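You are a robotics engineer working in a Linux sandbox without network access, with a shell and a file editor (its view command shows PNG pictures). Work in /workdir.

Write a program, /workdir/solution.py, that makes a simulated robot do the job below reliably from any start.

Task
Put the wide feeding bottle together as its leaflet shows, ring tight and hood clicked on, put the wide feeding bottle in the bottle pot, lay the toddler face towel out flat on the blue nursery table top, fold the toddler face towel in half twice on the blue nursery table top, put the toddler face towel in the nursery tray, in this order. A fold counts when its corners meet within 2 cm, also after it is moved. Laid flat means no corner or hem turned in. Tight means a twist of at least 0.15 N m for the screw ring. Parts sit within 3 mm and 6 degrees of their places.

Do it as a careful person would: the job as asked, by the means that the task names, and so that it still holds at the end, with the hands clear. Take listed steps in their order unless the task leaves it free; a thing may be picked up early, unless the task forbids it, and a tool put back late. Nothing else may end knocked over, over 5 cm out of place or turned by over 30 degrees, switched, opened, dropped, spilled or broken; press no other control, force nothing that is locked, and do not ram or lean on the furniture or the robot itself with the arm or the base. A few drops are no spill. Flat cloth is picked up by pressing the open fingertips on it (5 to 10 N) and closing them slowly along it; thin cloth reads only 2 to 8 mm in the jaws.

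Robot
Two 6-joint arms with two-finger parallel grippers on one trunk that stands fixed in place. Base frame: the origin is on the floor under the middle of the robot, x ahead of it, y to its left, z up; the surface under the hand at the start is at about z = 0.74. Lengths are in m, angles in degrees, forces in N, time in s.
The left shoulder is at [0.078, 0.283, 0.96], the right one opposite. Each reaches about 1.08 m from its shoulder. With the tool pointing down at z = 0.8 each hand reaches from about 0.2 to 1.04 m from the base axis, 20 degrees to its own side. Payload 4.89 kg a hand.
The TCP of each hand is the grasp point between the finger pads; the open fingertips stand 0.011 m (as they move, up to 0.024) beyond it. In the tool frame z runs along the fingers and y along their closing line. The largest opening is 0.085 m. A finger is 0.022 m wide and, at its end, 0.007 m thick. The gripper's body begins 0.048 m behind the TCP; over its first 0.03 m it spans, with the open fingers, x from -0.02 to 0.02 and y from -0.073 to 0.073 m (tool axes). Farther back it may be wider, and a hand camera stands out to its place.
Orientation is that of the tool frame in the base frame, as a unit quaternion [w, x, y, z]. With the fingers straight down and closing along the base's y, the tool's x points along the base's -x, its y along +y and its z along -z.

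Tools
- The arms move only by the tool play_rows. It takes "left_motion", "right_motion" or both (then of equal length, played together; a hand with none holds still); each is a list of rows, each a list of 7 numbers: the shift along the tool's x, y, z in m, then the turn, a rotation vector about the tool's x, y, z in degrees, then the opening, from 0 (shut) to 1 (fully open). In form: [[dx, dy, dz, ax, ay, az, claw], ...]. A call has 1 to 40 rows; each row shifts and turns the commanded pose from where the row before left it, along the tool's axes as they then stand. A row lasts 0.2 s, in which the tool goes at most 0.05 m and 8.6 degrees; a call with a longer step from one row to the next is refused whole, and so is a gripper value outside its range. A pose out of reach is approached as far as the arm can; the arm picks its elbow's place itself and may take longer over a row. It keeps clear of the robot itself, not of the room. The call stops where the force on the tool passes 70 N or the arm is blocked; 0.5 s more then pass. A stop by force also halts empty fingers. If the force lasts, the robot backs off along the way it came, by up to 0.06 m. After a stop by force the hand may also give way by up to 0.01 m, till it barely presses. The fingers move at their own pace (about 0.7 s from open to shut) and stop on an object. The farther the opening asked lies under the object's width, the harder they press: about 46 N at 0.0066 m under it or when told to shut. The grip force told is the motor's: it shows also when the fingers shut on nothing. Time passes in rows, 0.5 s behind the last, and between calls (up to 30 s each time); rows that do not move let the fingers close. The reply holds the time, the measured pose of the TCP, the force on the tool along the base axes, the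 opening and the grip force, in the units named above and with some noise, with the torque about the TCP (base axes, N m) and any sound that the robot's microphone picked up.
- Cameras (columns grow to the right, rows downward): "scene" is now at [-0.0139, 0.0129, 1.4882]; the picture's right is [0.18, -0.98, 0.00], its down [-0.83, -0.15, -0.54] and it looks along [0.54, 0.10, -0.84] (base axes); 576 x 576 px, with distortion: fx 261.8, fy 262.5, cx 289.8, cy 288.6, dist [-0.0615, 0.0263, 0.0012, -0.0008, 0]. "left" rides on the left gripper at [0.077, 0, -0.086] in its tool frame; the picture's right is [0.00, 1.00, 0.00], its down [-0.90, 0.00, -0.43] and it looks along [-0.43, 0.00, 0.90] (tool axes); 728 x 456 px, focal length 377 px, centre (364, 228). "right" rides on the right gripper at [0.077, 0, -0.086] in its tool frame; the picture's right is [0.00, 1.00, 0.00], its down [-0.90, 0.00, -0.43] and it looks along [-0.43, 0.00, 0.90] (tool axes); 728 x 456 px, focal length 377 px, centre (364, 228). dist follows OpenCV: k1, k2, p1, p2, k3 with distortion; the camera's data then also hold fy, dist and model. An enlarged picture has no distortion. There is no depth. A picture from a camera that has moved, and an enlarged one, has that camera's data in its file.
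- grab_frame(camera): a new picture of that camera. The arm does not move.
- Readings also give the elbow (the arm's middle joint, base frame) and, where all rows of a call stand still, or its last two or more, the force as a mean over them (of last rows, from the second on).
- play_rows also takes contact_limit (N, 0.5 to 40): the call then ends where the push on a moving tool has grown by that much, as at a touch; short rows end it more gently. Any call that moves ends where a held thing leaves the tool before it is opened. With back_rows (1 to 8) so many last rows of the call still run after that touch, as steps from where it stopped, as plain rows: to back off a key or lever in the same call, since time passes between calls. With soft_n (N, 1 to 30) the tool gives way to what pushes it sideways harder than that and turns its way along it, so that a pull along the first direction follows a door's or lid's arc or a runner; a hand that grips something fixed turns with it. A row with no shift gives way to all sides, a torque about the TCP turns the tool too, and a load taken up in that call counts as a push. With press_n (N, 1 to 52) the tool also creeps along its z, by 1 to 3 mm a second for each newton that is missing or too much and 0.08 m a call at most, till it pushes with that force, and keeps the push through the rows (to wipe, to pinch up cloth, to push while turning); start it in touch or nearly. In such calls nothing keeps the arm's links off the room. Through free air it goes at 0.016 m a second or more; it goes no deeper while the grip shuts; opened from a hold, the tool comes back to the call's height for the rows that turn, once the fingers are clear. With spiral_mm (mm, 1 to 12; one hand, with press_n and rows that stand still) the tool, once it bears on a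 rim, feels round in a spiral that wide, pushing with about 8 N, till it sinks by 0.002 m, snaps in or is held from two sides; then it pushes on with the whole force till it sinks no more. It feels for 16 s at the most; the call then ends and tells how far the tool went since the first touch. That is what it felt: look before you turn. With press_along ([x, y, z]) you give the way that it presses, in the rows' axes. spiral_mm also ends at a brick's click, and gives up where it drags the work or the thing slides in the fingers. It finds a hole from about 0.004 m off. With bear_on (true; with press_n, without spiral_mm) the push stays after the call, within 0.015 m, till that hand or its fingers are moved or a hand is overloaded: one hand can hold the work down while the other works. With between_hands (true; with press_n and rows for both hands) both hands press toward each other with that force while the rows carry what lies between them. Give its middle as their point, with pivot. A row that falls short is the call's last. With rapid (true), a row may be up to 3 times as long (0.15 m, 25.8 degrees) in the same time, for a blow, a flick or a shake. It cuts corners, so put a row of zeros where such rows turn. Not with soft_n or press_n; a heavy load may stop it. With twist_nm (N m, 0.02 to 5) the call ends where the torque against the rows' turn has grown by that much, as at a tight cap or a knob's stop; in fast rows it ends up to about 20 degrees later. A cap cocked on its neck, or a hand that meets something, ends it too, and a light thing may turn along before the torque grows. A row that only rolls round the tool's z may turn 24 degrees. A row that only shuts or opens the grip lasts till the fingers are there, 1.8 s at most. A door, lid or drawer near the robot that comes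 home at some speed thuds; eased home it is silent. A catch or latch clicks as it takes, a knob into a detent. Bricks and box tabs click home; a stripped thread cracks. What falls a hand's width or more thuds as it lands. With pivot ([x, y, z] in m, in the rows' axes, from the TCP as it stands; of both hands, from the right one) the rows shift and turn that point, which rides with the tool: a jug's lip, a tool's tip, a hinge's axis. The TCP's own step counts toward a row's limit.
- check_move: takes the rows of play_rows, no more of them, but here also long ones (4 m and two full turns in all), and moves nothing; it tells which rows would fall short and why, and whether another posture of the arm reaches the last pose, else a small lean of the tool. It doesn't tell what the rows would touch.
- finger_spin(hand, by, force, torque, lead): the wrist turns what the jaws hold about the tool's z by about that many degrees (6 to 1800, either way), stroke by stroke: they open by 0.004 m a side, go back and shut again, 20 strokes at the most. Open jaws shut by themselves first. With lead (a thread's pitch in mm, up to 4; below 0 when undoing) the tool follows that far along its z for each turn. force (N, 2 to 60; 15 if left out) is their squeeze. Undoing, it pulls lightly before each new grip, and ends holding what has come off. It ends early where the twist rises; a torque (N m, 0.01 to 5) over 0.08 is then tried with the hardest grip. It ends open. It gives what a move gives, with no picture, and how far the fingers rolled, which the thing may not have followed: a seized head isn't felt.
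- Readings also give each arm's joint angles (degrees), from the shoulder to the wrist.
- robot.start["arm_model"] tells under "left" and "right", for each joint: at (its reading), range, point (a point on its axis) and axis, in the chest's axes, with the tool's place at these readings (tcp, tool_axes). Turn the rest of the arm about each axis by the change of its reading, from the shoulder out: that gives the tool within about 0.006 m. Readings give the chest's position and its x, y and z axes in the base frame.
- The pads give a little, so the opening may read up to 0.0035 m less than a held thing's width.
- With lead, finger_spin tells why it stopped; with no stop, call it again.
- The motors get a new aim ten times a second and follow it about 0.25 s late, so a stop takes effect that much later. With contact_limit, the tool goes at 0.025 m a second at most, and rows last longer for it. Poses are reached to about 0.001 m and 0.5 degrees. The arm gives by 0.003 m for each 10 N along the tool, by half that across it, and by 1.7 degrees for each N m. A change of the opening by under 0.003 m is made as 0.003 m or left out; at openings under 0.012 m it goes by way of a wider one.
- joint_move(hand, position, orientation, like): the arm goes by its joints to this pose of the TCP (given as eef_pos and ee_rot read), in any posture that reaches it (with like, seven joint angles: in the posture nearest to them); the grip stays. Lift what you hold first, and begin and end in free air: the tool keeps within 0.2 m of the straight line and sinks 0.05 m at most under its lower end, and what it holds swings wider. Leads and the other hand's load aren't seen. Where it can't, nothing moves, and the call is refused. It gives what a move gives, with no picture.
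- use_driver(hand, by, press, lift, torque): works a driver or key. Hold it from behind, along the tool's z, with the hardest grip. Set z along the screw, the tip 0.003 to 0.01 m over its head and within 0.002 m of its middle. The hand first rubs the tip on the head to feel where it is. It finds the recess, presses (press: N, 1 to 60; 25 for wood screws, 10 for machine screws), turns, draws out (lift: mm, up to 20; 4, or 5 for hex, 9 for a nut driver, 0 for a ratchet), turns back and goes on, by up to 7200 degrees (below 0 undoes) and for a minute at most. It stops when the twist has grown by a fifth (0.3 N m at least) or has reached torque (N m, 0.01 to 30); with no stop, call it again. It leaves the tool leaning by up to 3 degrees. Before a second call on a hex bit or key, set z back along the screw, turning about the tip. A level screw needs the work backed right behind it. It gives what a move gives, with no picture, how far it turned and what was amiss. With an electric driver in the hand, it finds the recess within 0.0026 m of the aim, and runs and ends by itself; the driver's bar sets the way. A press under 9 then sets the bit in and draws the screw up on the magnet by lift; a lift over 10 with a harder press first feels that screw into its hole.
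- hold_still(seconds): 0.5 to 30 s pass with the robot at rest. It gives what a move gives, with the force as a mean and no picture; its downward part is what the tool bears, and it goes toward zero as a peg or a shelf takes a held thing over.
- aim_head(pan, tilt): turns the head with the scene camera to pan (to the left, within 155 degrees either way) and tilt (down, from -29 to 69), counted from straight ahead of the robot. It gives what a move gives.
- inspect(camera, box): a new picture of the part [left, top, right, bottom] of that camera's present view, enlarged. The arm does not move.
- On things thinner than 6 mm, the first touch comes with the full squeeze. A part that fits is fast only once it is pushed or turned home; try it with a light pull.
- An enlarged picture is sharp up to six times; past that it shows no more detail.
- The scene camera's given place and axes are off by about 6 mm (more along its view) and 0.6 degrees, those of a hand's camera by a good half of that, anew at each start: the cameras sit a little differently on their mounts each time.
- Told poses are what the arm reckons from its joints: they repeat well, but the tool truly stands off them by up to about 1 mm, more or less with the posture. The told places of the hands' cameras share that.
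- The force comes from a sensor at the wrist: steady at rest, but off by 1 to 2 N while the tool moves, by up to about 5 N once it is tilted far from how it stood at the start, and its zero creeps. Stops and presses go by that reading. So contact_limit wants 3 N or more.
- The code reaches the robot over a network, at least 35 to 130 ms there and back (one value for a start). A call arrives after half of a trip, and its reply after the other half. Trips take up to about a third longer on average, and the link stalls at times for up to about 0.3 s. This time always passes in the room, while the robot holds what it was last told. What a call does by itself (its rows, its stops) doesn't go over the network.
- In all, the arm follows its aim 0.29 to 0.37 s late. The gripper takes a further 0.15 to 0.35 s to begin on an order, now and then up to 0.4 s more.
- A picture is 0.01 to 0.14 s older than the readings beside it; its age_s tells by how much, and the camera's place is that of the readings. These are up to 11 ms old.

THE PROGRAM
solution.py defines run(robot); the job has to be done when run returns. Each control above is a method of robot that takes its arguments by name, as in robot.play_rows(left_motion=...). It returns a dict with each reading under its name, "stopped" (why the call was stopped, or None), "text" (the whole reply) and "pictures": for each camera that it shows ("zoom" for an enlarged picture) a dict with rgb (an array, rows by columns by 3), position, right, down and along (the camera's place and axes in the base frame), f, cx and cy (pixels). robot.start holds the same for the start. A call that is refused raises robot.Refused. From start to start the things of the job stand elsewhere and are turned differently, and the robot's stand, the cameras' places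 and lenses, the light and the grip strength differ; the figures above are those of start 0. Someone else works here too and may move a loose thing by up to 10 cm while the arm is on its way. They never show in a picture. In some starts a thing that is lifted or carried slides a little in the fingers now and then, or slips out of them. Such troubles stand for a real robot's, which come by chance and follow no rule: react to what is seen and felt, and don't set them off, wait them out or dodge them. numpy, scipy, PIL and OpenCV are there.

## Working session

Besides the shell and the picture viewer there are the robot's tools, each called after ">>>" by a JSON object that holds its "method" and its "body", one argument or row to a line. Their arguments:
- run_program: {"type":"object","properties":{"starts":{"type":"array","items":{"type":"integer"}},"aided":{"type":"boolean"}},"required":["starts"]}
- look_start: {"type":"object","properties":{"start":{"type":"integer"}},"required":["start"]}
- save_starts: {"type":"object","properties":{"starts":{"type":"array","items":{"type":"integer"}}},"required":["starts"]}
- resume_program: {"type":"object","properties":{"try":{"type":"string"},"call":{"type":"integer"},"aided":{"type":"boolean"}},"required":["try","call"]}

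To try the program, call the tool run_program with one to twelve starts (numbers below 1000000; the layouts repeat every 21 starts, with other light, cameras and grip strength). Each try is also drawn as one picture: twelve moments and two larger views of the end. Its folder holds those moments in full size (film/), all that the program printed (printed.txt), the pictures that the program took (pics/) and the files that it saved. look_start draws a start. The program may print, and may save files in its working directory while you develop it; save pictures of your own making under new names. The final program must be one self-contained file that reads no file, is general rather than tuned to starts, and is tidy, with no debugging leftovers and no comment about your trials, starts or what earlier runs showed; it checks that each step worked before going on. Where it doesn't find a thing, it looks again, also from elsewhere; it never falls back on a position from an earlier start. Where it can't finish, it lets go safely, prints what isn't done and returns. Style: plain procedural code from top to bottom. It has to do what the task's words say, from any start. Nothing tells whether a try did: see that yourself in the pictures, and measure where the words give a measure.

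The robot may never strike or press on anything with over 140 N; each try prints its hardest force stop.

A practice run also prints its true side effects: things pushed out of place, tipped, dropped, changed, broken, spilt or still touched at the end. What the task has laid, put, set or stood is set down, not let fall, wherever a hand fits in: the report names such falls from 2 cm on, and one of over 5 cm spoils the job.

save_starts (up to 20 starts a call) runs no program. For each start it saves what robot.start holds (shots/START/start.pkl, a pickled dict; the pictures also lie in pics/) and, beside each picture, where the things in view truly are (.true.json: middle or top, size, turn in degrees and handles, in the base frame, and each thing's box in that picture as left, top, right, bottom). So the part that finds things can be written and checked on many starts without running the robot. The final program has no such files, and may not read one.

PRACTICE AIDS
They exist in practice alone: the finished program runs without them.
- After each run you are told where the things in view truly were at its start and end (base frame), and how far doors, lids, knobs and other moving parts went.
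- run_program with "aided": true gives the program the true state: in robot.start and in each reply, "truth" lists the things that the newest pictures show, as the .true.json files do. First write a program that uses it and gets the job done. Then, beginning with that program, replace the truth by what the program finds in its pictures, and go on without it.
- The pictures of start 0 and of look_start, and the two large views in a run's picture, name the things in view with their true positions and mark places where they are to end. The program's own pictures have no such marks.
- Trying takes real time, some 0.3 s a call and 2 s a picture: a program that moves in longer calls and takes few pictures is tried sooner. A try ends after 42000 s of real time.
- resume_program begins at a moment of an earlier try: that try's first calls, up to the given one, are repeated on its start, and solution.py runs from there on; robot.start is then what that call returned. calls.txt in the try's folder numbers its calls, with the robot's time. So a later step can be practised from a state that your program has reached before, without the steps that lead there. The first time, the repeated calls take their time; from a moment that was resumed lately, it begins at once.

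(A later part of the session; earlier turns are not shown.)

```bash
cd /workdir; ls; ls dev; wc -l dev/s*.py
```

```text
__pycache__
dev
pics
runs
shots
solution.py
start0
summ.py
b.sh
cls.py
data.py
dbg.py
e1.py
e2.py
e3.py
e4.py
fl.py
ids.py
kin.py
lay.py
lg.py
lib0.py
mk.sh
mock.py
old_s5c.py
r4.py
rs.py
s1_head.py
s2_vision.py
s3_move.py
s4_bottle.py
s5a_cloth.py
s5b_towel.py
s5c_fold.py
s9_run.py
sheet.py
slide.py
tseq.sh
tsheet.sh
tv.py
x1.py
x2.py
x3.py
x4.py
   79 dev/s1_head.py
  174 dev/s2_vision.py
  236 dev/s3_move.py
  473 dev/s4_bottle.py
   82 dev/s5a_cloth.py
  273 dev/s5b_towel.py
  141 dev/s5c_fold.py
   19 dev/s9_run.py
   13 dev/sheet.py
    9 dev/slide.py
 1499 total
```

```bash
cd /workdir; cat dev/s1_head.py dev/s2_vision.py
```

```text
"""Assembles the feeding bottle and stands it in its pot, then spreads the towel, folds it twice and trays it."""
from itertools import permutations, product

import cv2
import numpy as np
from scipy.ndimage import gaussian_filter1d, minimum_filter1d
from scipy.spatial.transform import Rotation

TABLE = 0.74
TABLE_DEPTH = 0.73
TABLE_THICK = 0.036
HANDS = ('left', 'right')
SIDE = {'left': 1, 'right': -1}
SHOULDER = {'left': np.array([0.02, 0.29]), 'right': np.array([0.02, -0.29])}
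ARM_BASE = {'left': np.array([0.06, 0.42]), 'right': np.array([0.06, -0.42])}
FULLY_OPEN = 0.085
FINGERS_DOWN = np.diag([-1.0, 1.0, -1.0])
TRAVEL = 0.925
AHEAD = np.array([0.65, 0.0])

# Hues as (log red/green, log blue/green), counted from the hue of the table top.
HUES = {'table': (0, 0), 'white': (0.21, -0.17), 'beige': (0.27, -0.32), 'yellow': (0.40, -0.78),
        'green': (-0.38, -0.50), 'blue': (-0.33, 0.31), 'pink': (0.75, 0.10), 'purple': (0.42, 0.42)}
# How much each hue speaks for a thing.
LOOKS = {'bottle': {'beige': 1, 'white': 0.7}, 'sleeve': {'green': 1}, 'vent': {'blue': 1}, 'teat': {'yellow': 1},
         'ring': {'pink': 1}, 'hood': {'white': 1}, 'pot': {'purple': 1}, 'tray': {'white': 1, 'beige': 1},
         'basket': {'green': 1, 'yellow': 1}, 'leaflet': {'white': 1, 'beige': 1, 'green': 1, 'pink': 1}}
# Round things by their profile of (height, radius); oblong things by half length, half width and height.
ROUND = {
    'bottle': [(0, 0.028), (0.011, 0.028), (0.078, 0.025), (0.105, 0.018)],
    'sleeve': [(0, 0.0285), (0.032, 0.029)],
    'vent': [(0, 0.0135), (0.013, 0.018), (0.016, 0.018), (0.021, 0.009)],
    'teat': [(0, 0.016), (0.003, 0.017), (0.036, 0.005), (0.040, 0.003)],
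    'ring': [(0, 0.0245), (0.010, 0.025), (0.022, 0.0225)],
    'hood': [(0, 0.024), (0.022, 0.025), (0.052, 0.0125)],
    'pot': [(0, 0.036), (0.060, 0.040)],
}
OBLONG = {'leaflet': (0.0, 0.210, 0.265), 'tray': (0.110, 0.105, 0.035), 'basket': (0.125, 0.110, 0.045)}
LEAFLET_LEAN = 0.5

# For each part, in the leaflet's order: the height of the grasp point over its foot, the gap to come with, the gap
# that centres it, what the jaws read when they hold it, and the height of its foot on the standing bottle.
PARTS = {
    'bottle': {'hold': 0.110, 'wide': 0.074, 'snug': 0.033, 'reads': (0.031, 0.041)},
    'sleeve': {'hold': 0.024, 'wide': 0.078, 'snug': 0.054, 'reads': (0.015, 0.046), 'seat': 0.011},
    'vent': {'hold': 0.032, 'wide': 0.056, 'snug': 0.033, 'reads': (0.031, 0.039), 'seat': 0.0925},
    'teat': {'hold': 0.034, 'wide': 0.050, 'snug': 0.020, 'reads': (0.008, 0.026), 'seat': 0.110},
    'ring': {'hold': 0.022, 'wide': 0.070, 'snug': 0.046, 'reads': (0.044, 0.053), 'seat': 0.100},
    'hood': {'hold': 0.034, 'wide': 0.070, 'snug': 0.046, 'reads': (0.044, 0.053), 'seat': 0.107},
}
SLIDE = 0.03            # how far a part may have slid down in the jaws
PITCH = 0.003
THREAD = 750            # how far the ring turns from the start of its thread until it is tight

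TOWEL = (0.265, 0.332)
CLOTH = TABLE + 0.003   # the top of one layer
HANG = 1.17             # the height from which the towel hangs clear of the table
HANDS_APART = 0.142
PINCH_GAP = 0.065
INSET = 0.018           # how far from the side hem a corner is pinched
FLAP = 0.045            # how much of the hem is gathered in the jaws
LANDS = 0.026           # how far beyond the hand that hem comes to lie when it is let go
SKEW = 0.014            # half of how far the second fold pushes its inner layer out
# For a fold of one layer and of two: the height of the hand as it lets go, and how much further on than the length of
# the gathered flap the hem then comes to lie.
LANDING = {1: (0.039, -0.015), 2: (0.052, 0.009)}

READING = {}    # the newest readings
AIM = {}        # for each hand, what it was last told: x, y, z, yaw, tilt, lean and the gap of the jaws
PLACE = {}      # for each thing that stands on the table: x, y and yaw
SCENE = {}      # the head camera's last picture and its offset, and the extent of the table top
HELD = {}       # for each hand that holds a part: its name and the height of the grasp point over its foot
MOUNTED = []    # the parts that are on the bottle


class GiveUp(Exception):
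    """A step could not be done."""


# ---------------------------------------------------------------- pictures

def unit(vector):
    return np.asarray(vector, float) / max(np.linalg.norm(vector), 1e-9)


def heading(degrees):
    angle = np.radians(degrees)
    return np.stack([np.cos(angle), np.sin(angle)], -1)


def turned(points, degrees):
    cos, sin = heading(degrees)
    return np.asarray(points) @ np.array([[cos, sin], [-sin, cos]])


def grid(centre, half, cell):
    steps = np.arange(-half, half + cell / 2, cell)
    return np.stack(np.meshgrid(centre[0] + steps, centre[1] + steps, indexing='ij'), -1)


def pixels(picture, xy, z):
    """Where the points xy at the height z lie in the picture."""
    xy = np.asarray(xy, float)
    ray = np.concatenate([xy, np.broadcast_to(z, xy.shape[:-1] + (1,))], -1) - picture['position']
    depth = np.maximum(ray @ picture['along'], 1e-3)
    x, y = ray @ picture['right'] / depth, ray @ picture['down'] / depth
    if 'dist' in picture:
        k1, k2, p1, p2 = picture['dist'][:4]
        r = x * x + y * y
        gain = 1 + k1 * r + k2 * r * r
        x, y = x * gain + 2 * p1 * x * y + p2 * (r + 2 * x * x), y * gain + p1 * (r + 2 * y * y) + 2 * p2 * x * y
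    return np.stack([picture['cx'] + picture['f'] * x, picture['cy'] + picture.get('fy', picture['f']) * y], -1)


def plan_view(picture, centre, half, cell, z=TABLE):
    """The picture laid out on a level plane (rows along x, columns along y), each cell named by its hue."""
    at = pixels(picture, grid(centre, half, cell), z).astype(np.float32)
    rgb = cv2.remap(cv2.GaussianBlur(picture['rgb'].astype(np.float32), (0, 0), 0.8), at[..., 0], at[..., 1],
                    cv2.INTER_LINEAR)
    logs = np.log(rgb + 2)
    hue = logs[..., ::2] - logs[..., 1:2]
    red, green, blue = np.moveaxis(rgb, -1, 0)
    cloth = (red - blue > 0.3 * (red + blue) + 3) & (red > 0.95 * green) & (green > 0.55 * red)
    seen = green > 0
    if not seen.any():
        raise GiveUp('a camera shows nothing of the table')
    blueness = hue[..., 1] - hue[..., 0]
    lit = seen & (green >= 0.5 * np.percentile(green[seen], 70))
    table = lit & (np.abs(blueness - np.percentile(blueness[lit], 88, method='nearest')) < 0.13)
    hue -= np.median(hue[table], 0)
    light = logs[..., 1] - np.median(logs[table, 1])
    label = np.argmin([np.square(hue - np.float32(own)).sum(-1) for own in HUES.values()], 0)
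    label[~seen | (np.isin(label, (1, 2)) & (light < -0.65))] = -1
    return {'label': label, 'light': light, 'cloth': cloth, 'corner': np.asarray(centre[:2]) - half, 'cell': cell,
            'eye': picture['position']}


def mask_of(view, weights):
    return np.float32([weights.get(hue, 0) for hue in HUES] + [0])[view['label']]


def sample(view, image, xy):
    """The values of an image that has the cells of the view, at the points xy."""
    cells = np.round((np.asarray(xy) - view['corner']) / view['cell']).astype(int)
    return image[np.clip(cells[..., 0], 0, image.shape[0] - 1), np.clip(cells[..., 1], 0, image.shape[1] - 1)]


def outline_model(name):
    """Outward normals round a thing and, for each, the points (x, y, height) that may make its outline there."""
    if name in ROUND:
        normals = heading(np.arange(0, 360, 12))
        return normals, np.array([[[*normal * radius, height] for height, radius in ROUND[name]]
                                  for normal in normals])
    length, width, height = OBLONG[name]
    if name == 'leaflet':
        edge = [((-1, 0), [(0, y, 0)]) for y in np.linspace(-0.95, 0.95, 16) * width]
        edge += [((0, side), [(LEAFLET_LEAN * z, side * width, z)]) for side in (-1, 1)
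                 for z in (0.01, 0.02, 0.03, 0.04, 0.05)]
    else:
        rim = [((side, 0), (side * length, part * width)) for side in (-1, 1) for part in np.linspace(-0.8, 0.8, 7)]
        rim += [((0, side), (part * length, side * width)) for side in (-1, 1) for part in np.linspace(-0.8, 0.8, 7)]
        edge = [(normal, [(*xy, height), (*(np.array(xy) - 0.005 * np.array(normal)), 0)]) for normal, xy in rim]
    return np.array([normal for normal, _ in edge], float), np.array([points for _, points in edge])


def outline_fit(view, name, spots, yaws=(0,), lift=0.0, blur=0.002):
    """The spot and yaw at which the thing's outline best parts its own hues from the rest, and how well (0 to 1)."""
    own = cv2.GaussianBlur(mask_of(view, LOOKS[name]), (0, 0), 0.7 * blur / view['cell'])
    normals, points = outline_model(name)
    eye = view['eye']
    stretch = ((eye[2] - TABLE) / (eye[2] - TABLE - lift - points[..., 2]))[..., None]
    best = (-1.0, spots[0], 0)
    for yaw in yaws:
        out = turned(normals, yaw)
        shadow = eye[:2] + (spots[:, None, None] + turned(points[..., :2], yaw) - eye[:2]) * stretch
        outermost = np.argmax((shadow * out[:, None]).sum(-1), -1)
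        edge = np.take_along_axis(shadow, outermost[..., None, None], 2)[:, :, 0]
        score = (sample(view, own, edge - blur * out) - sample(view, own, edge + blur * out)).mean(1)
        score += 0.25 * (sample(view, own, edge - 2.5 * blur * out) - sample(view, own, edge + 2.5 * blur * out)).mean(1)
        if score.max() / 1.1 > best[0]:
            best = (score.max() / 1.1, spots[score.argmax()], yaw)
    return best


def find_in(view, name, spots, yaws=(0,), lift=0.0, step=0.004, blur=0.002):
    """Looks for a thing at the given spots, which lie a step apart; gives how well it fits, its place and its yaw."""
    if len(spots) == 0:
        return 0.0, np.zeros(2), 0
    _, xy, yaw = outline_fit(view, name, spots, yaws, lift, max(step, blur))
    yaws = yaw + np.arange(-6, 7, 1.5) if len(yaws) > 1 else yaws
    return outline_fit(view, name, grid(xy, 1.5 * step, step / 6).reshape(-1, 2), yaws, lift, blur)


def gap_to(name, xy):
    """How far the points xy lie outside the footprint of a thing; behind the leaflet's foot counts as inside."""
    offset = turned(np.asarray(xy) - PLACE[name][:2], -PLACE[name][2])
    if name in ROUND:
        return np.linalg.norm(offset, axis=-1) - max(radius for _, radius in ROUND[name])
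    beyond = np.abs(offset) - OBLONG[name][:2]
    if name == 'leaflet':
        beyond[..., 0] = -offset[..., 0]
    return np.linalg.norm(np.maximum(beyond, 0), axis=-1) + np.minimum(beyond.max(-1), 0)


def height_of(name):
    return max(height for height, _ in ROUND[name]) if name in ROUND else OBLONG[name][2]


def inside_table(xy):
    """How far the points xy lie inside the front and back edges of the table top."""
    depth = (np.asarray(xy) - SCENE['edge'][:2]) @ heading(SCENE['edge'][2])
    return np.minimum(depth, TABLE_DEPTH - depth)


def trace_table(view):
    """Finds the table's front edge from the line where its front face parts from what lies before it."""
    top = cv2.blur(mask_of(view, {'table': 1}), (3, 3))
    starts = np.stack(np.broadcast_arrays(np.arange(0.1, 0.6, 0.002), 0.0), -1)[:, None]
    best = (0.25, None)
    for yaw in np.arange(-15, 16):
        line = starts + np.linspace(-0.3, 0.3, 40)[:, None] * heading(yaw + 90)
        score = np.mean([sample(view, top, line + (step, 0)) - sample(view, top, line - (step, 0))
                         for step in (0.003, 0.008, 0.02)], (0, 2))
        if score.max() > best[0]:
            best = (score.max(), np.r_[starts[score.argmax(), 0], yaw])
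    if best[1] is None:
        raise GiveUp('the table top is not in view')
    SCENE['edge'] = best[1]
    SCENE['edge'][0] += (best[1][0] - view['eye'][0]) * TABLE_THICK / (view['eye'][2] - TABLE)


def find_anywhere(view, name):
    """Looks for a thing wherever it could stand: near its hues, on the table and not inside a larger thing."""
    half = view['cell'] * (len(view['label']) - 1) / 2
    step = 0.005 if name in ROUND else 0.012
    spots = grid(view['corner'] + half, half, step).reshape(-1, 2)
    size = round((0.07 if name in ROUND else 0.3) / view['cell'])
    for weights, least in ((LOOKS[name], 0.02 if name in ROUND else 0.15), ({'table': 1}, 0.1)):
        spots = spots[sample(view, cv2.blur(mask_of(view, weights), (size, size)), spots) > least]
    spots = spots[inside_table(spots) > 0.012]
    for other in [*OBLONG, 'bottle'][:4 if name == 'hood' else 3]:
        if other != name and other in PLACE:
            spots = spots[gap_to(other, spots) > 0.012]
    if name in ROUND:
        return find_in(view, name, spots, step=step, blur=1.5 * view['cell'])
    yaws = np.arange(-24, 25, 6) if name == 'leaflet' else np.arange(-90, 90, 9)
    return find_in(view, name, spots, yaws, step=step, blur=0.004)


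def find_near(view, name, xy, within=0.012, lift=0.0):
    return find_in(view, name, grid(xy, within, 0.003).reshape(-1, 2), lift=lift, step=0.003, blur=0.0015)[:2]
```

```bash
cd /workdir; cat dev/s3_move.py
```

```text
# ---------------------------------------------------------------- moving

def tool_axes(pose):
    return Rotation.from_euler('ZYX', pose[3:6], degrees=True).as_matrix() @ FINGERS_DOWN


def tcp(hand):
    return np.array(READING[hand + '_eef_pos'], float)


def jaws(hand):
    return READING[hand + '_opening']


def measured_pose(hand, like):
    """The pose that the hand reads, with the whole turns of the yaw and the gap taken from a like pose."""
    axes = Rotation.from_quat(np.roll(READING[hand + '_ee_rot'], -1)).as_matrix()
    yaw, tilt, lean = Rotation.from_matrix(axes @ FINGERS_DOWN).as_euler('ZYX', degrees=True)
    return np.array([*tcp(hand), like[3] + (yaw - like[3] + 180) % 360 - 180, tilt, lean, like[6]])


def reach(hand, xy):
    return np.linalg.norm(np.asarray(xy)[..., :2] - ARM_BASE[hand], axis=-1)


def to(xy=None, z=None, yaw=None, gap=None, tilt=0.0, lean=0.0, step=0.048, turn=8.2):
    """The end of one leg of a hand's way; what is left out stays as it is. Step and turn are the most for a row."""
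    x, y, tilt, lean = (None,) * 4 if xy is None else (xy[0], xy[1], tilt, lean)
    return {'pose': np.array([x, y, z, yaw, tilt, lean, gap], float), 'step': step, 'turn': turn}


def ways_for(legs):
    """The poses, row by row, of the hands that the legs name; within a leg the hands keep time with each other."""
    ways = {hand: [AIM[hand]] for hand in HANDS if any(hand in leg for leg in legs)}
    for leg in legs:
        changes, count = {}, 1
        for hand, way in ways.items():
            end = leg.get(hand, to())
            change = changes[hand] = np.nan_to_num(end['pose'] - way[-1])
            count = max(count, np.linalg.norm(change[:3]) / end['step'], np.abs(change[3:6]).sum() / end['turn'])
        count = int(np.ceil(count - 1e-6))
        for hand, way in ways.items():
            start = way[-1]
            way += [start + changes[hand] * np.r_[[row / count] * 6, 1] for row in range(1, count + 1)]
    return ways


def row_between(before, after):
    axes = tool_axes(before)
    shift = axes.T @ (after[:3] - before[:3])
    turn = Rotation.from_matrix(axes.T @ tool_axes(after)).as_rotvec(degrees=True)
    if abs(turn[2]) > 8.5 and np.linalg.norm(shift) < 3e-4:
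        shift[:2] = turn[:2] = 0
    return np.round([*shift, *turn, np.clip(after[6] / FULLY_OPEN, 0, 1)], 7).tolist()


def keep_track(hand, way, stopped, press):
    """Works out where the commanded pose stands after a call, since the next rows count from there."""
    way = np.array(way)
    if stopped:
        fine = np.stack([np.interp(np.arange(0, len(way) - 0.99, 0.02), range(len(way)), part) for part in way.T], 1)
        misses = np.linalg.norm(fine[:, :3] - tcp(hand), axis=1)
        misses += np.abs((fine[:, 3] - measured_pose(hand, way[0])[3] + 180) % 360 - 180) * 0.001
        AIM[hand] = fine[misses.argmin()]
        AIM[hand][6] = way[max(1, int(np.ceil(misses.argmin() * 0.02)))][6]
    else:
        AIM[hand] = way[-1]
    now = measured_pose(hand, AIM[hand])
    astray = np.linalg.norm(now[:3] - AIM[hand][:3]) > 0.0025 or np.abs(now[3:6] - AIM[hand][3:6]).max() > 1.2
    moved = np.ptp(way[:, :3], axis=0).max() > 0
    if press:
        AIM[hand][2] = now[2] - 0.00044 * press
    elif stopped and ('measured' in stopped or astray):
        AIM[hand] = now
    elif moved and astray and np.linalg.norm(READING[hand + '_contact_force']) < 4:
        AIM[hand] = now


def play(robot, legs, **options):
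    """Plays legs, each a dict of ends by hand. Gives the reason if the robot stopped early."""
    ways = ways_for(legs)
    for first in range(0, len(next(iter(ways.values()))) - 1, 40):
        pieces = {hand: way[first:first + 41] for hand, way in ways.items()}
        rows = {hand + '_motion': [row_between(*pair) for pair in zip(piece, piece[1:])]
                for hand, piece in pieces.items()}
        READING.update(robot.play_rows(**rows, **options))
        if READING['stopped']:
            break
    for hand, piece in pieces.items():
        keep_track(hand, piece, READING['stopped'], options.get('press_n'))
    return READING['stopped']


def go(robot, hand, *ends, **options):
    return play(robot, [{hand: end} for end in ends], **options)


def line_up(robot, hand, xy, z=None):
    """Takes out what the hand's reading is still off from a place."""
    for _ in range(2):
        off = np.r_[xy, tcp(hand)[2] if z is None else z] - tcp(hand)
        if np.linalg.norm(off) > 0.0008:
            go(robot, hand, to(AIM[hand][:2] + off[:2], AIM[hand][2] + off[2]), to())


def rest_of(hand):
    return to((0.45, 0.52 * SIDE[hand]), 1.06, 0, step=0.1, turn=18)


def park(robot, hands=HANDS):
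    """Takes empty hands up and aside, out of the other's way and of the head camera's view."""
    hands = [hand for hand in hands if np.linalg.norm(AIM[hand][:3] - rest_of(hand)['pose'][:3]) > 0.02]
    low = {hand: to(z=TRAVEL) for hand in hands if AIM[hand][2] < TRAVEL - 0.005}
    if low:
        play(robot, [low])
    if hands:
        play(robot, [{hand: rest_of(hand) for hand in hands}], rapid=True)


def travel(robot, hand, xy, yaw, gap=None, z=TRAVEL):
    """Brings a hand over a place, high enough to clear everything on the table."""
    park(robot, [other for other in HANDS if other != hand])
    rise = [to(z=z)] if AIM[hand][2] < z - 0.005 else []
    if hand in HELD:
        return go(robot, hand, *rise, to(xy, z, yaw), to())
    return go(robot, hand, *rise, to(), to(xy, z, yaw, gap, step=0.09, turn=20), to(), rapid=True)


# ---------------------------------------------------------------- looking

def camera_shift(picture, hand):
    """How far a hand's camera sits off its given place, in the tool's axes, by where it shows the open finger pads."""
    edges = [((0.008, 0, 0.0105), (-0.008, 0, 0.0105), (0, -1, 0)), ((-0.011, 0, 0.005), (-0.011, 0, -0.018), (0, -1, 0)),
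             ((0.011, 0.002, 0.009), (0.011, 0.006, 0.009), (0, 0, 1)), ((0.011, 0.007, 0.007), (0.011, 0.007, 0.002), (0, 1, 0))]
    rims = np.array([[np.linspace(first, last, 8) + (0, jaws(hand) / 2, 0) + way * np.array(out)
                      for first, last, out in edges] for way in (0.0007, -0.0007)]).reshape(2, -1, 3)
    axes = tool_axes(AIM[hand])
    rims = tcp(hand) + np.concatenate([rims, rims * (1, -1, 1)], 1) @ axes.T
    light = cv2.GaussianBlur(np.log(picture['rgb'].max(2) + np.float32(8)), (0, 0), 1.0)
    best = np.zeros(3)
    for step, count in ((0.001, 10), (0.00025, 5)):
        shifts = best + step * (np.indices((2 * count + 1,) * 3).reshape(3, -1).T - count)
        points = rims - (shifts @ axes.T)[:, None, None]
        at = np.round(pixels(picture, points[..., :2], points[..., 2:])).astype(int)
        outside, inside = np.moveaxis(light[at[..., 1].clip(0, len(light) - 1), at[..., 0]], 1, 0)
        best = shifts[np.minimum(outside - inside, 0.6).sum(1).argmax()]
    return best


def hand_view(robot, hand, centre=None, half=0.22, z=TABLE):
    picture = robot.grab_frame(camera=hand)['pictures'][hand]
    picture = dict(picture, position=picture['position'] + tool_axes(AIM[hand]) @ SCENE[hand])
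    return plan_view(picture, tcp(hand)[:2] if centre is None else centre, half, 0.001, z)


def corrected(picture):
    return dict(picture, position=picture['position'] + np.r_[SCENE['offset'], 0])


def enlarged(robot, centre, half):
    """The head camera's enlarged picture of a square on the table."""
    picture = corrected(SCENE['picture'])
    at = pixels(picture, grid(centre, half, 2 * half).reshape(-1, 2), TABLE)
    side = min(np.ptp(at, axis=0).max(), len(picture['rgb']) - 2)
    low = np.clip((at.min(0) + at.max(0) - side) / 2, 0, len(picture['rgb']) - 1 - side)
    box = [int(value) for value in (*low, *(low + side))]
    return corrected(robot.inspect(camera='scene', box=box)['pictures']['zoom'])


def loose_things():
    return [name for name in ROUND if name not in MOUNTED and name not in [held[0] for held in HELD.values()]]


def survey(robot):
    """Finds the table and the things on it with the head camera, and gives its view."""
    park(robot)
    SCENE['picture'] = robot.grab_frame(camera='scene')['pictures']['scene']
    view = plan_view(corrected(SCENE['picture']), AHEAD, 0.8, 0.002)
    if 'edge' not in SCENE:
        trace_table(view)
    for name in OBLONG:
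        if name not in PLACE or outline_fit(view, name, PLACE[name][None, :2], PLACE[name][2:], blur=0.006)[0] < 0.3:
            fit, xy, yaw = find_anywhere(view, name)
            if fit > 0.35:
                PLACE[name] = np.r_[xy, yaw]
    between = [PLACE[name][:2] for name in ('tray', 'basket') if name in PLACE]
    middle = SCENE['middle'] = np.mean(between, 0) - (0.04, 0) if len(between) == 2 else AHEAD
    close = view if 'bottle' in MOUNTED else plan_view(enlarged(robot, middle - (0, 0.04), 0.36), middle, 0.5, 0.0015)
    for name in loose_things():
        fit, xy, _ = find_anywhere(close, name)
        if fit < 0.5 and close is not view:
            fit, xy, _ = max((fit, xy, 0), find_anywhere(view, name), key=lambda found: found[0])
        if fit > 0.4:
            PLACE[name] = np.r_[xy, 0]
    return view


def glance(robot, hand, wanted):
    """Brings the places of the loose things that a hand's camera sees up to date; tells if the wanted one is there."""
    view = hand_view(robot, hand)
    seen = {}
    for name in loose_things():
        fit, xy = find_near(view, name, PLACE[name][:2], 0.033) if name in PLACE else (0, None)
        if fit < 0.55:
            fit, xy, _ = find_anywhere(view, name)
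            fit -= 0.1
        if fit >= 0.55:
            seen[name] = xy
    shifts = [xy - PLACE[name][:2] for name, xy in seen.items() if name in PLACE]
    shifts = [shift for shift in shifts if np.linalg.norm(shift) < 0.04]
    if shifts and not SCENE['offset'].any():
        SCENE['offset'] = np.median(shifts, 0) + 1e-9
        for place in [SCENE['edge'], SCENE['middle'], *PLACE.values()]:
            place[:2] += SCENE['offset']
    PLACE.update({name: np.r_[xy, 0] for name, xy in seen.items()})
    return wanted in seen


def search(robot, name):
    """Looks for a thing with the head camera, and then from above with each hand."""
    PLACE.pop(name, None)
    if not HELD:
        survey(robot)
    back = PLACE['leaflet'][0] - 0.12 if 'leaflet' in PLACE else 0.55
    for x, y in ((back, 0.0), (back - 0.22, 0.0), (back - 0.05, 0.25), (back - 0.22, 0.25), (back - 0.22, -0.28),
                 (back, -0.28)):
        if name in PLACE:
            return
        hand = min(HELD or HANDS, key=lambda one: reach(one, (x, y)))
        if reach(hand, (x, y)) < 0.84:
            travel(robot, hand, (x, y), 0, FULLY_OPEN, 0.99)
            glance(robot, hand, name)
    if name not in PLACE:
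        raise GiveUp(f'the {name} is not to be seen')
```

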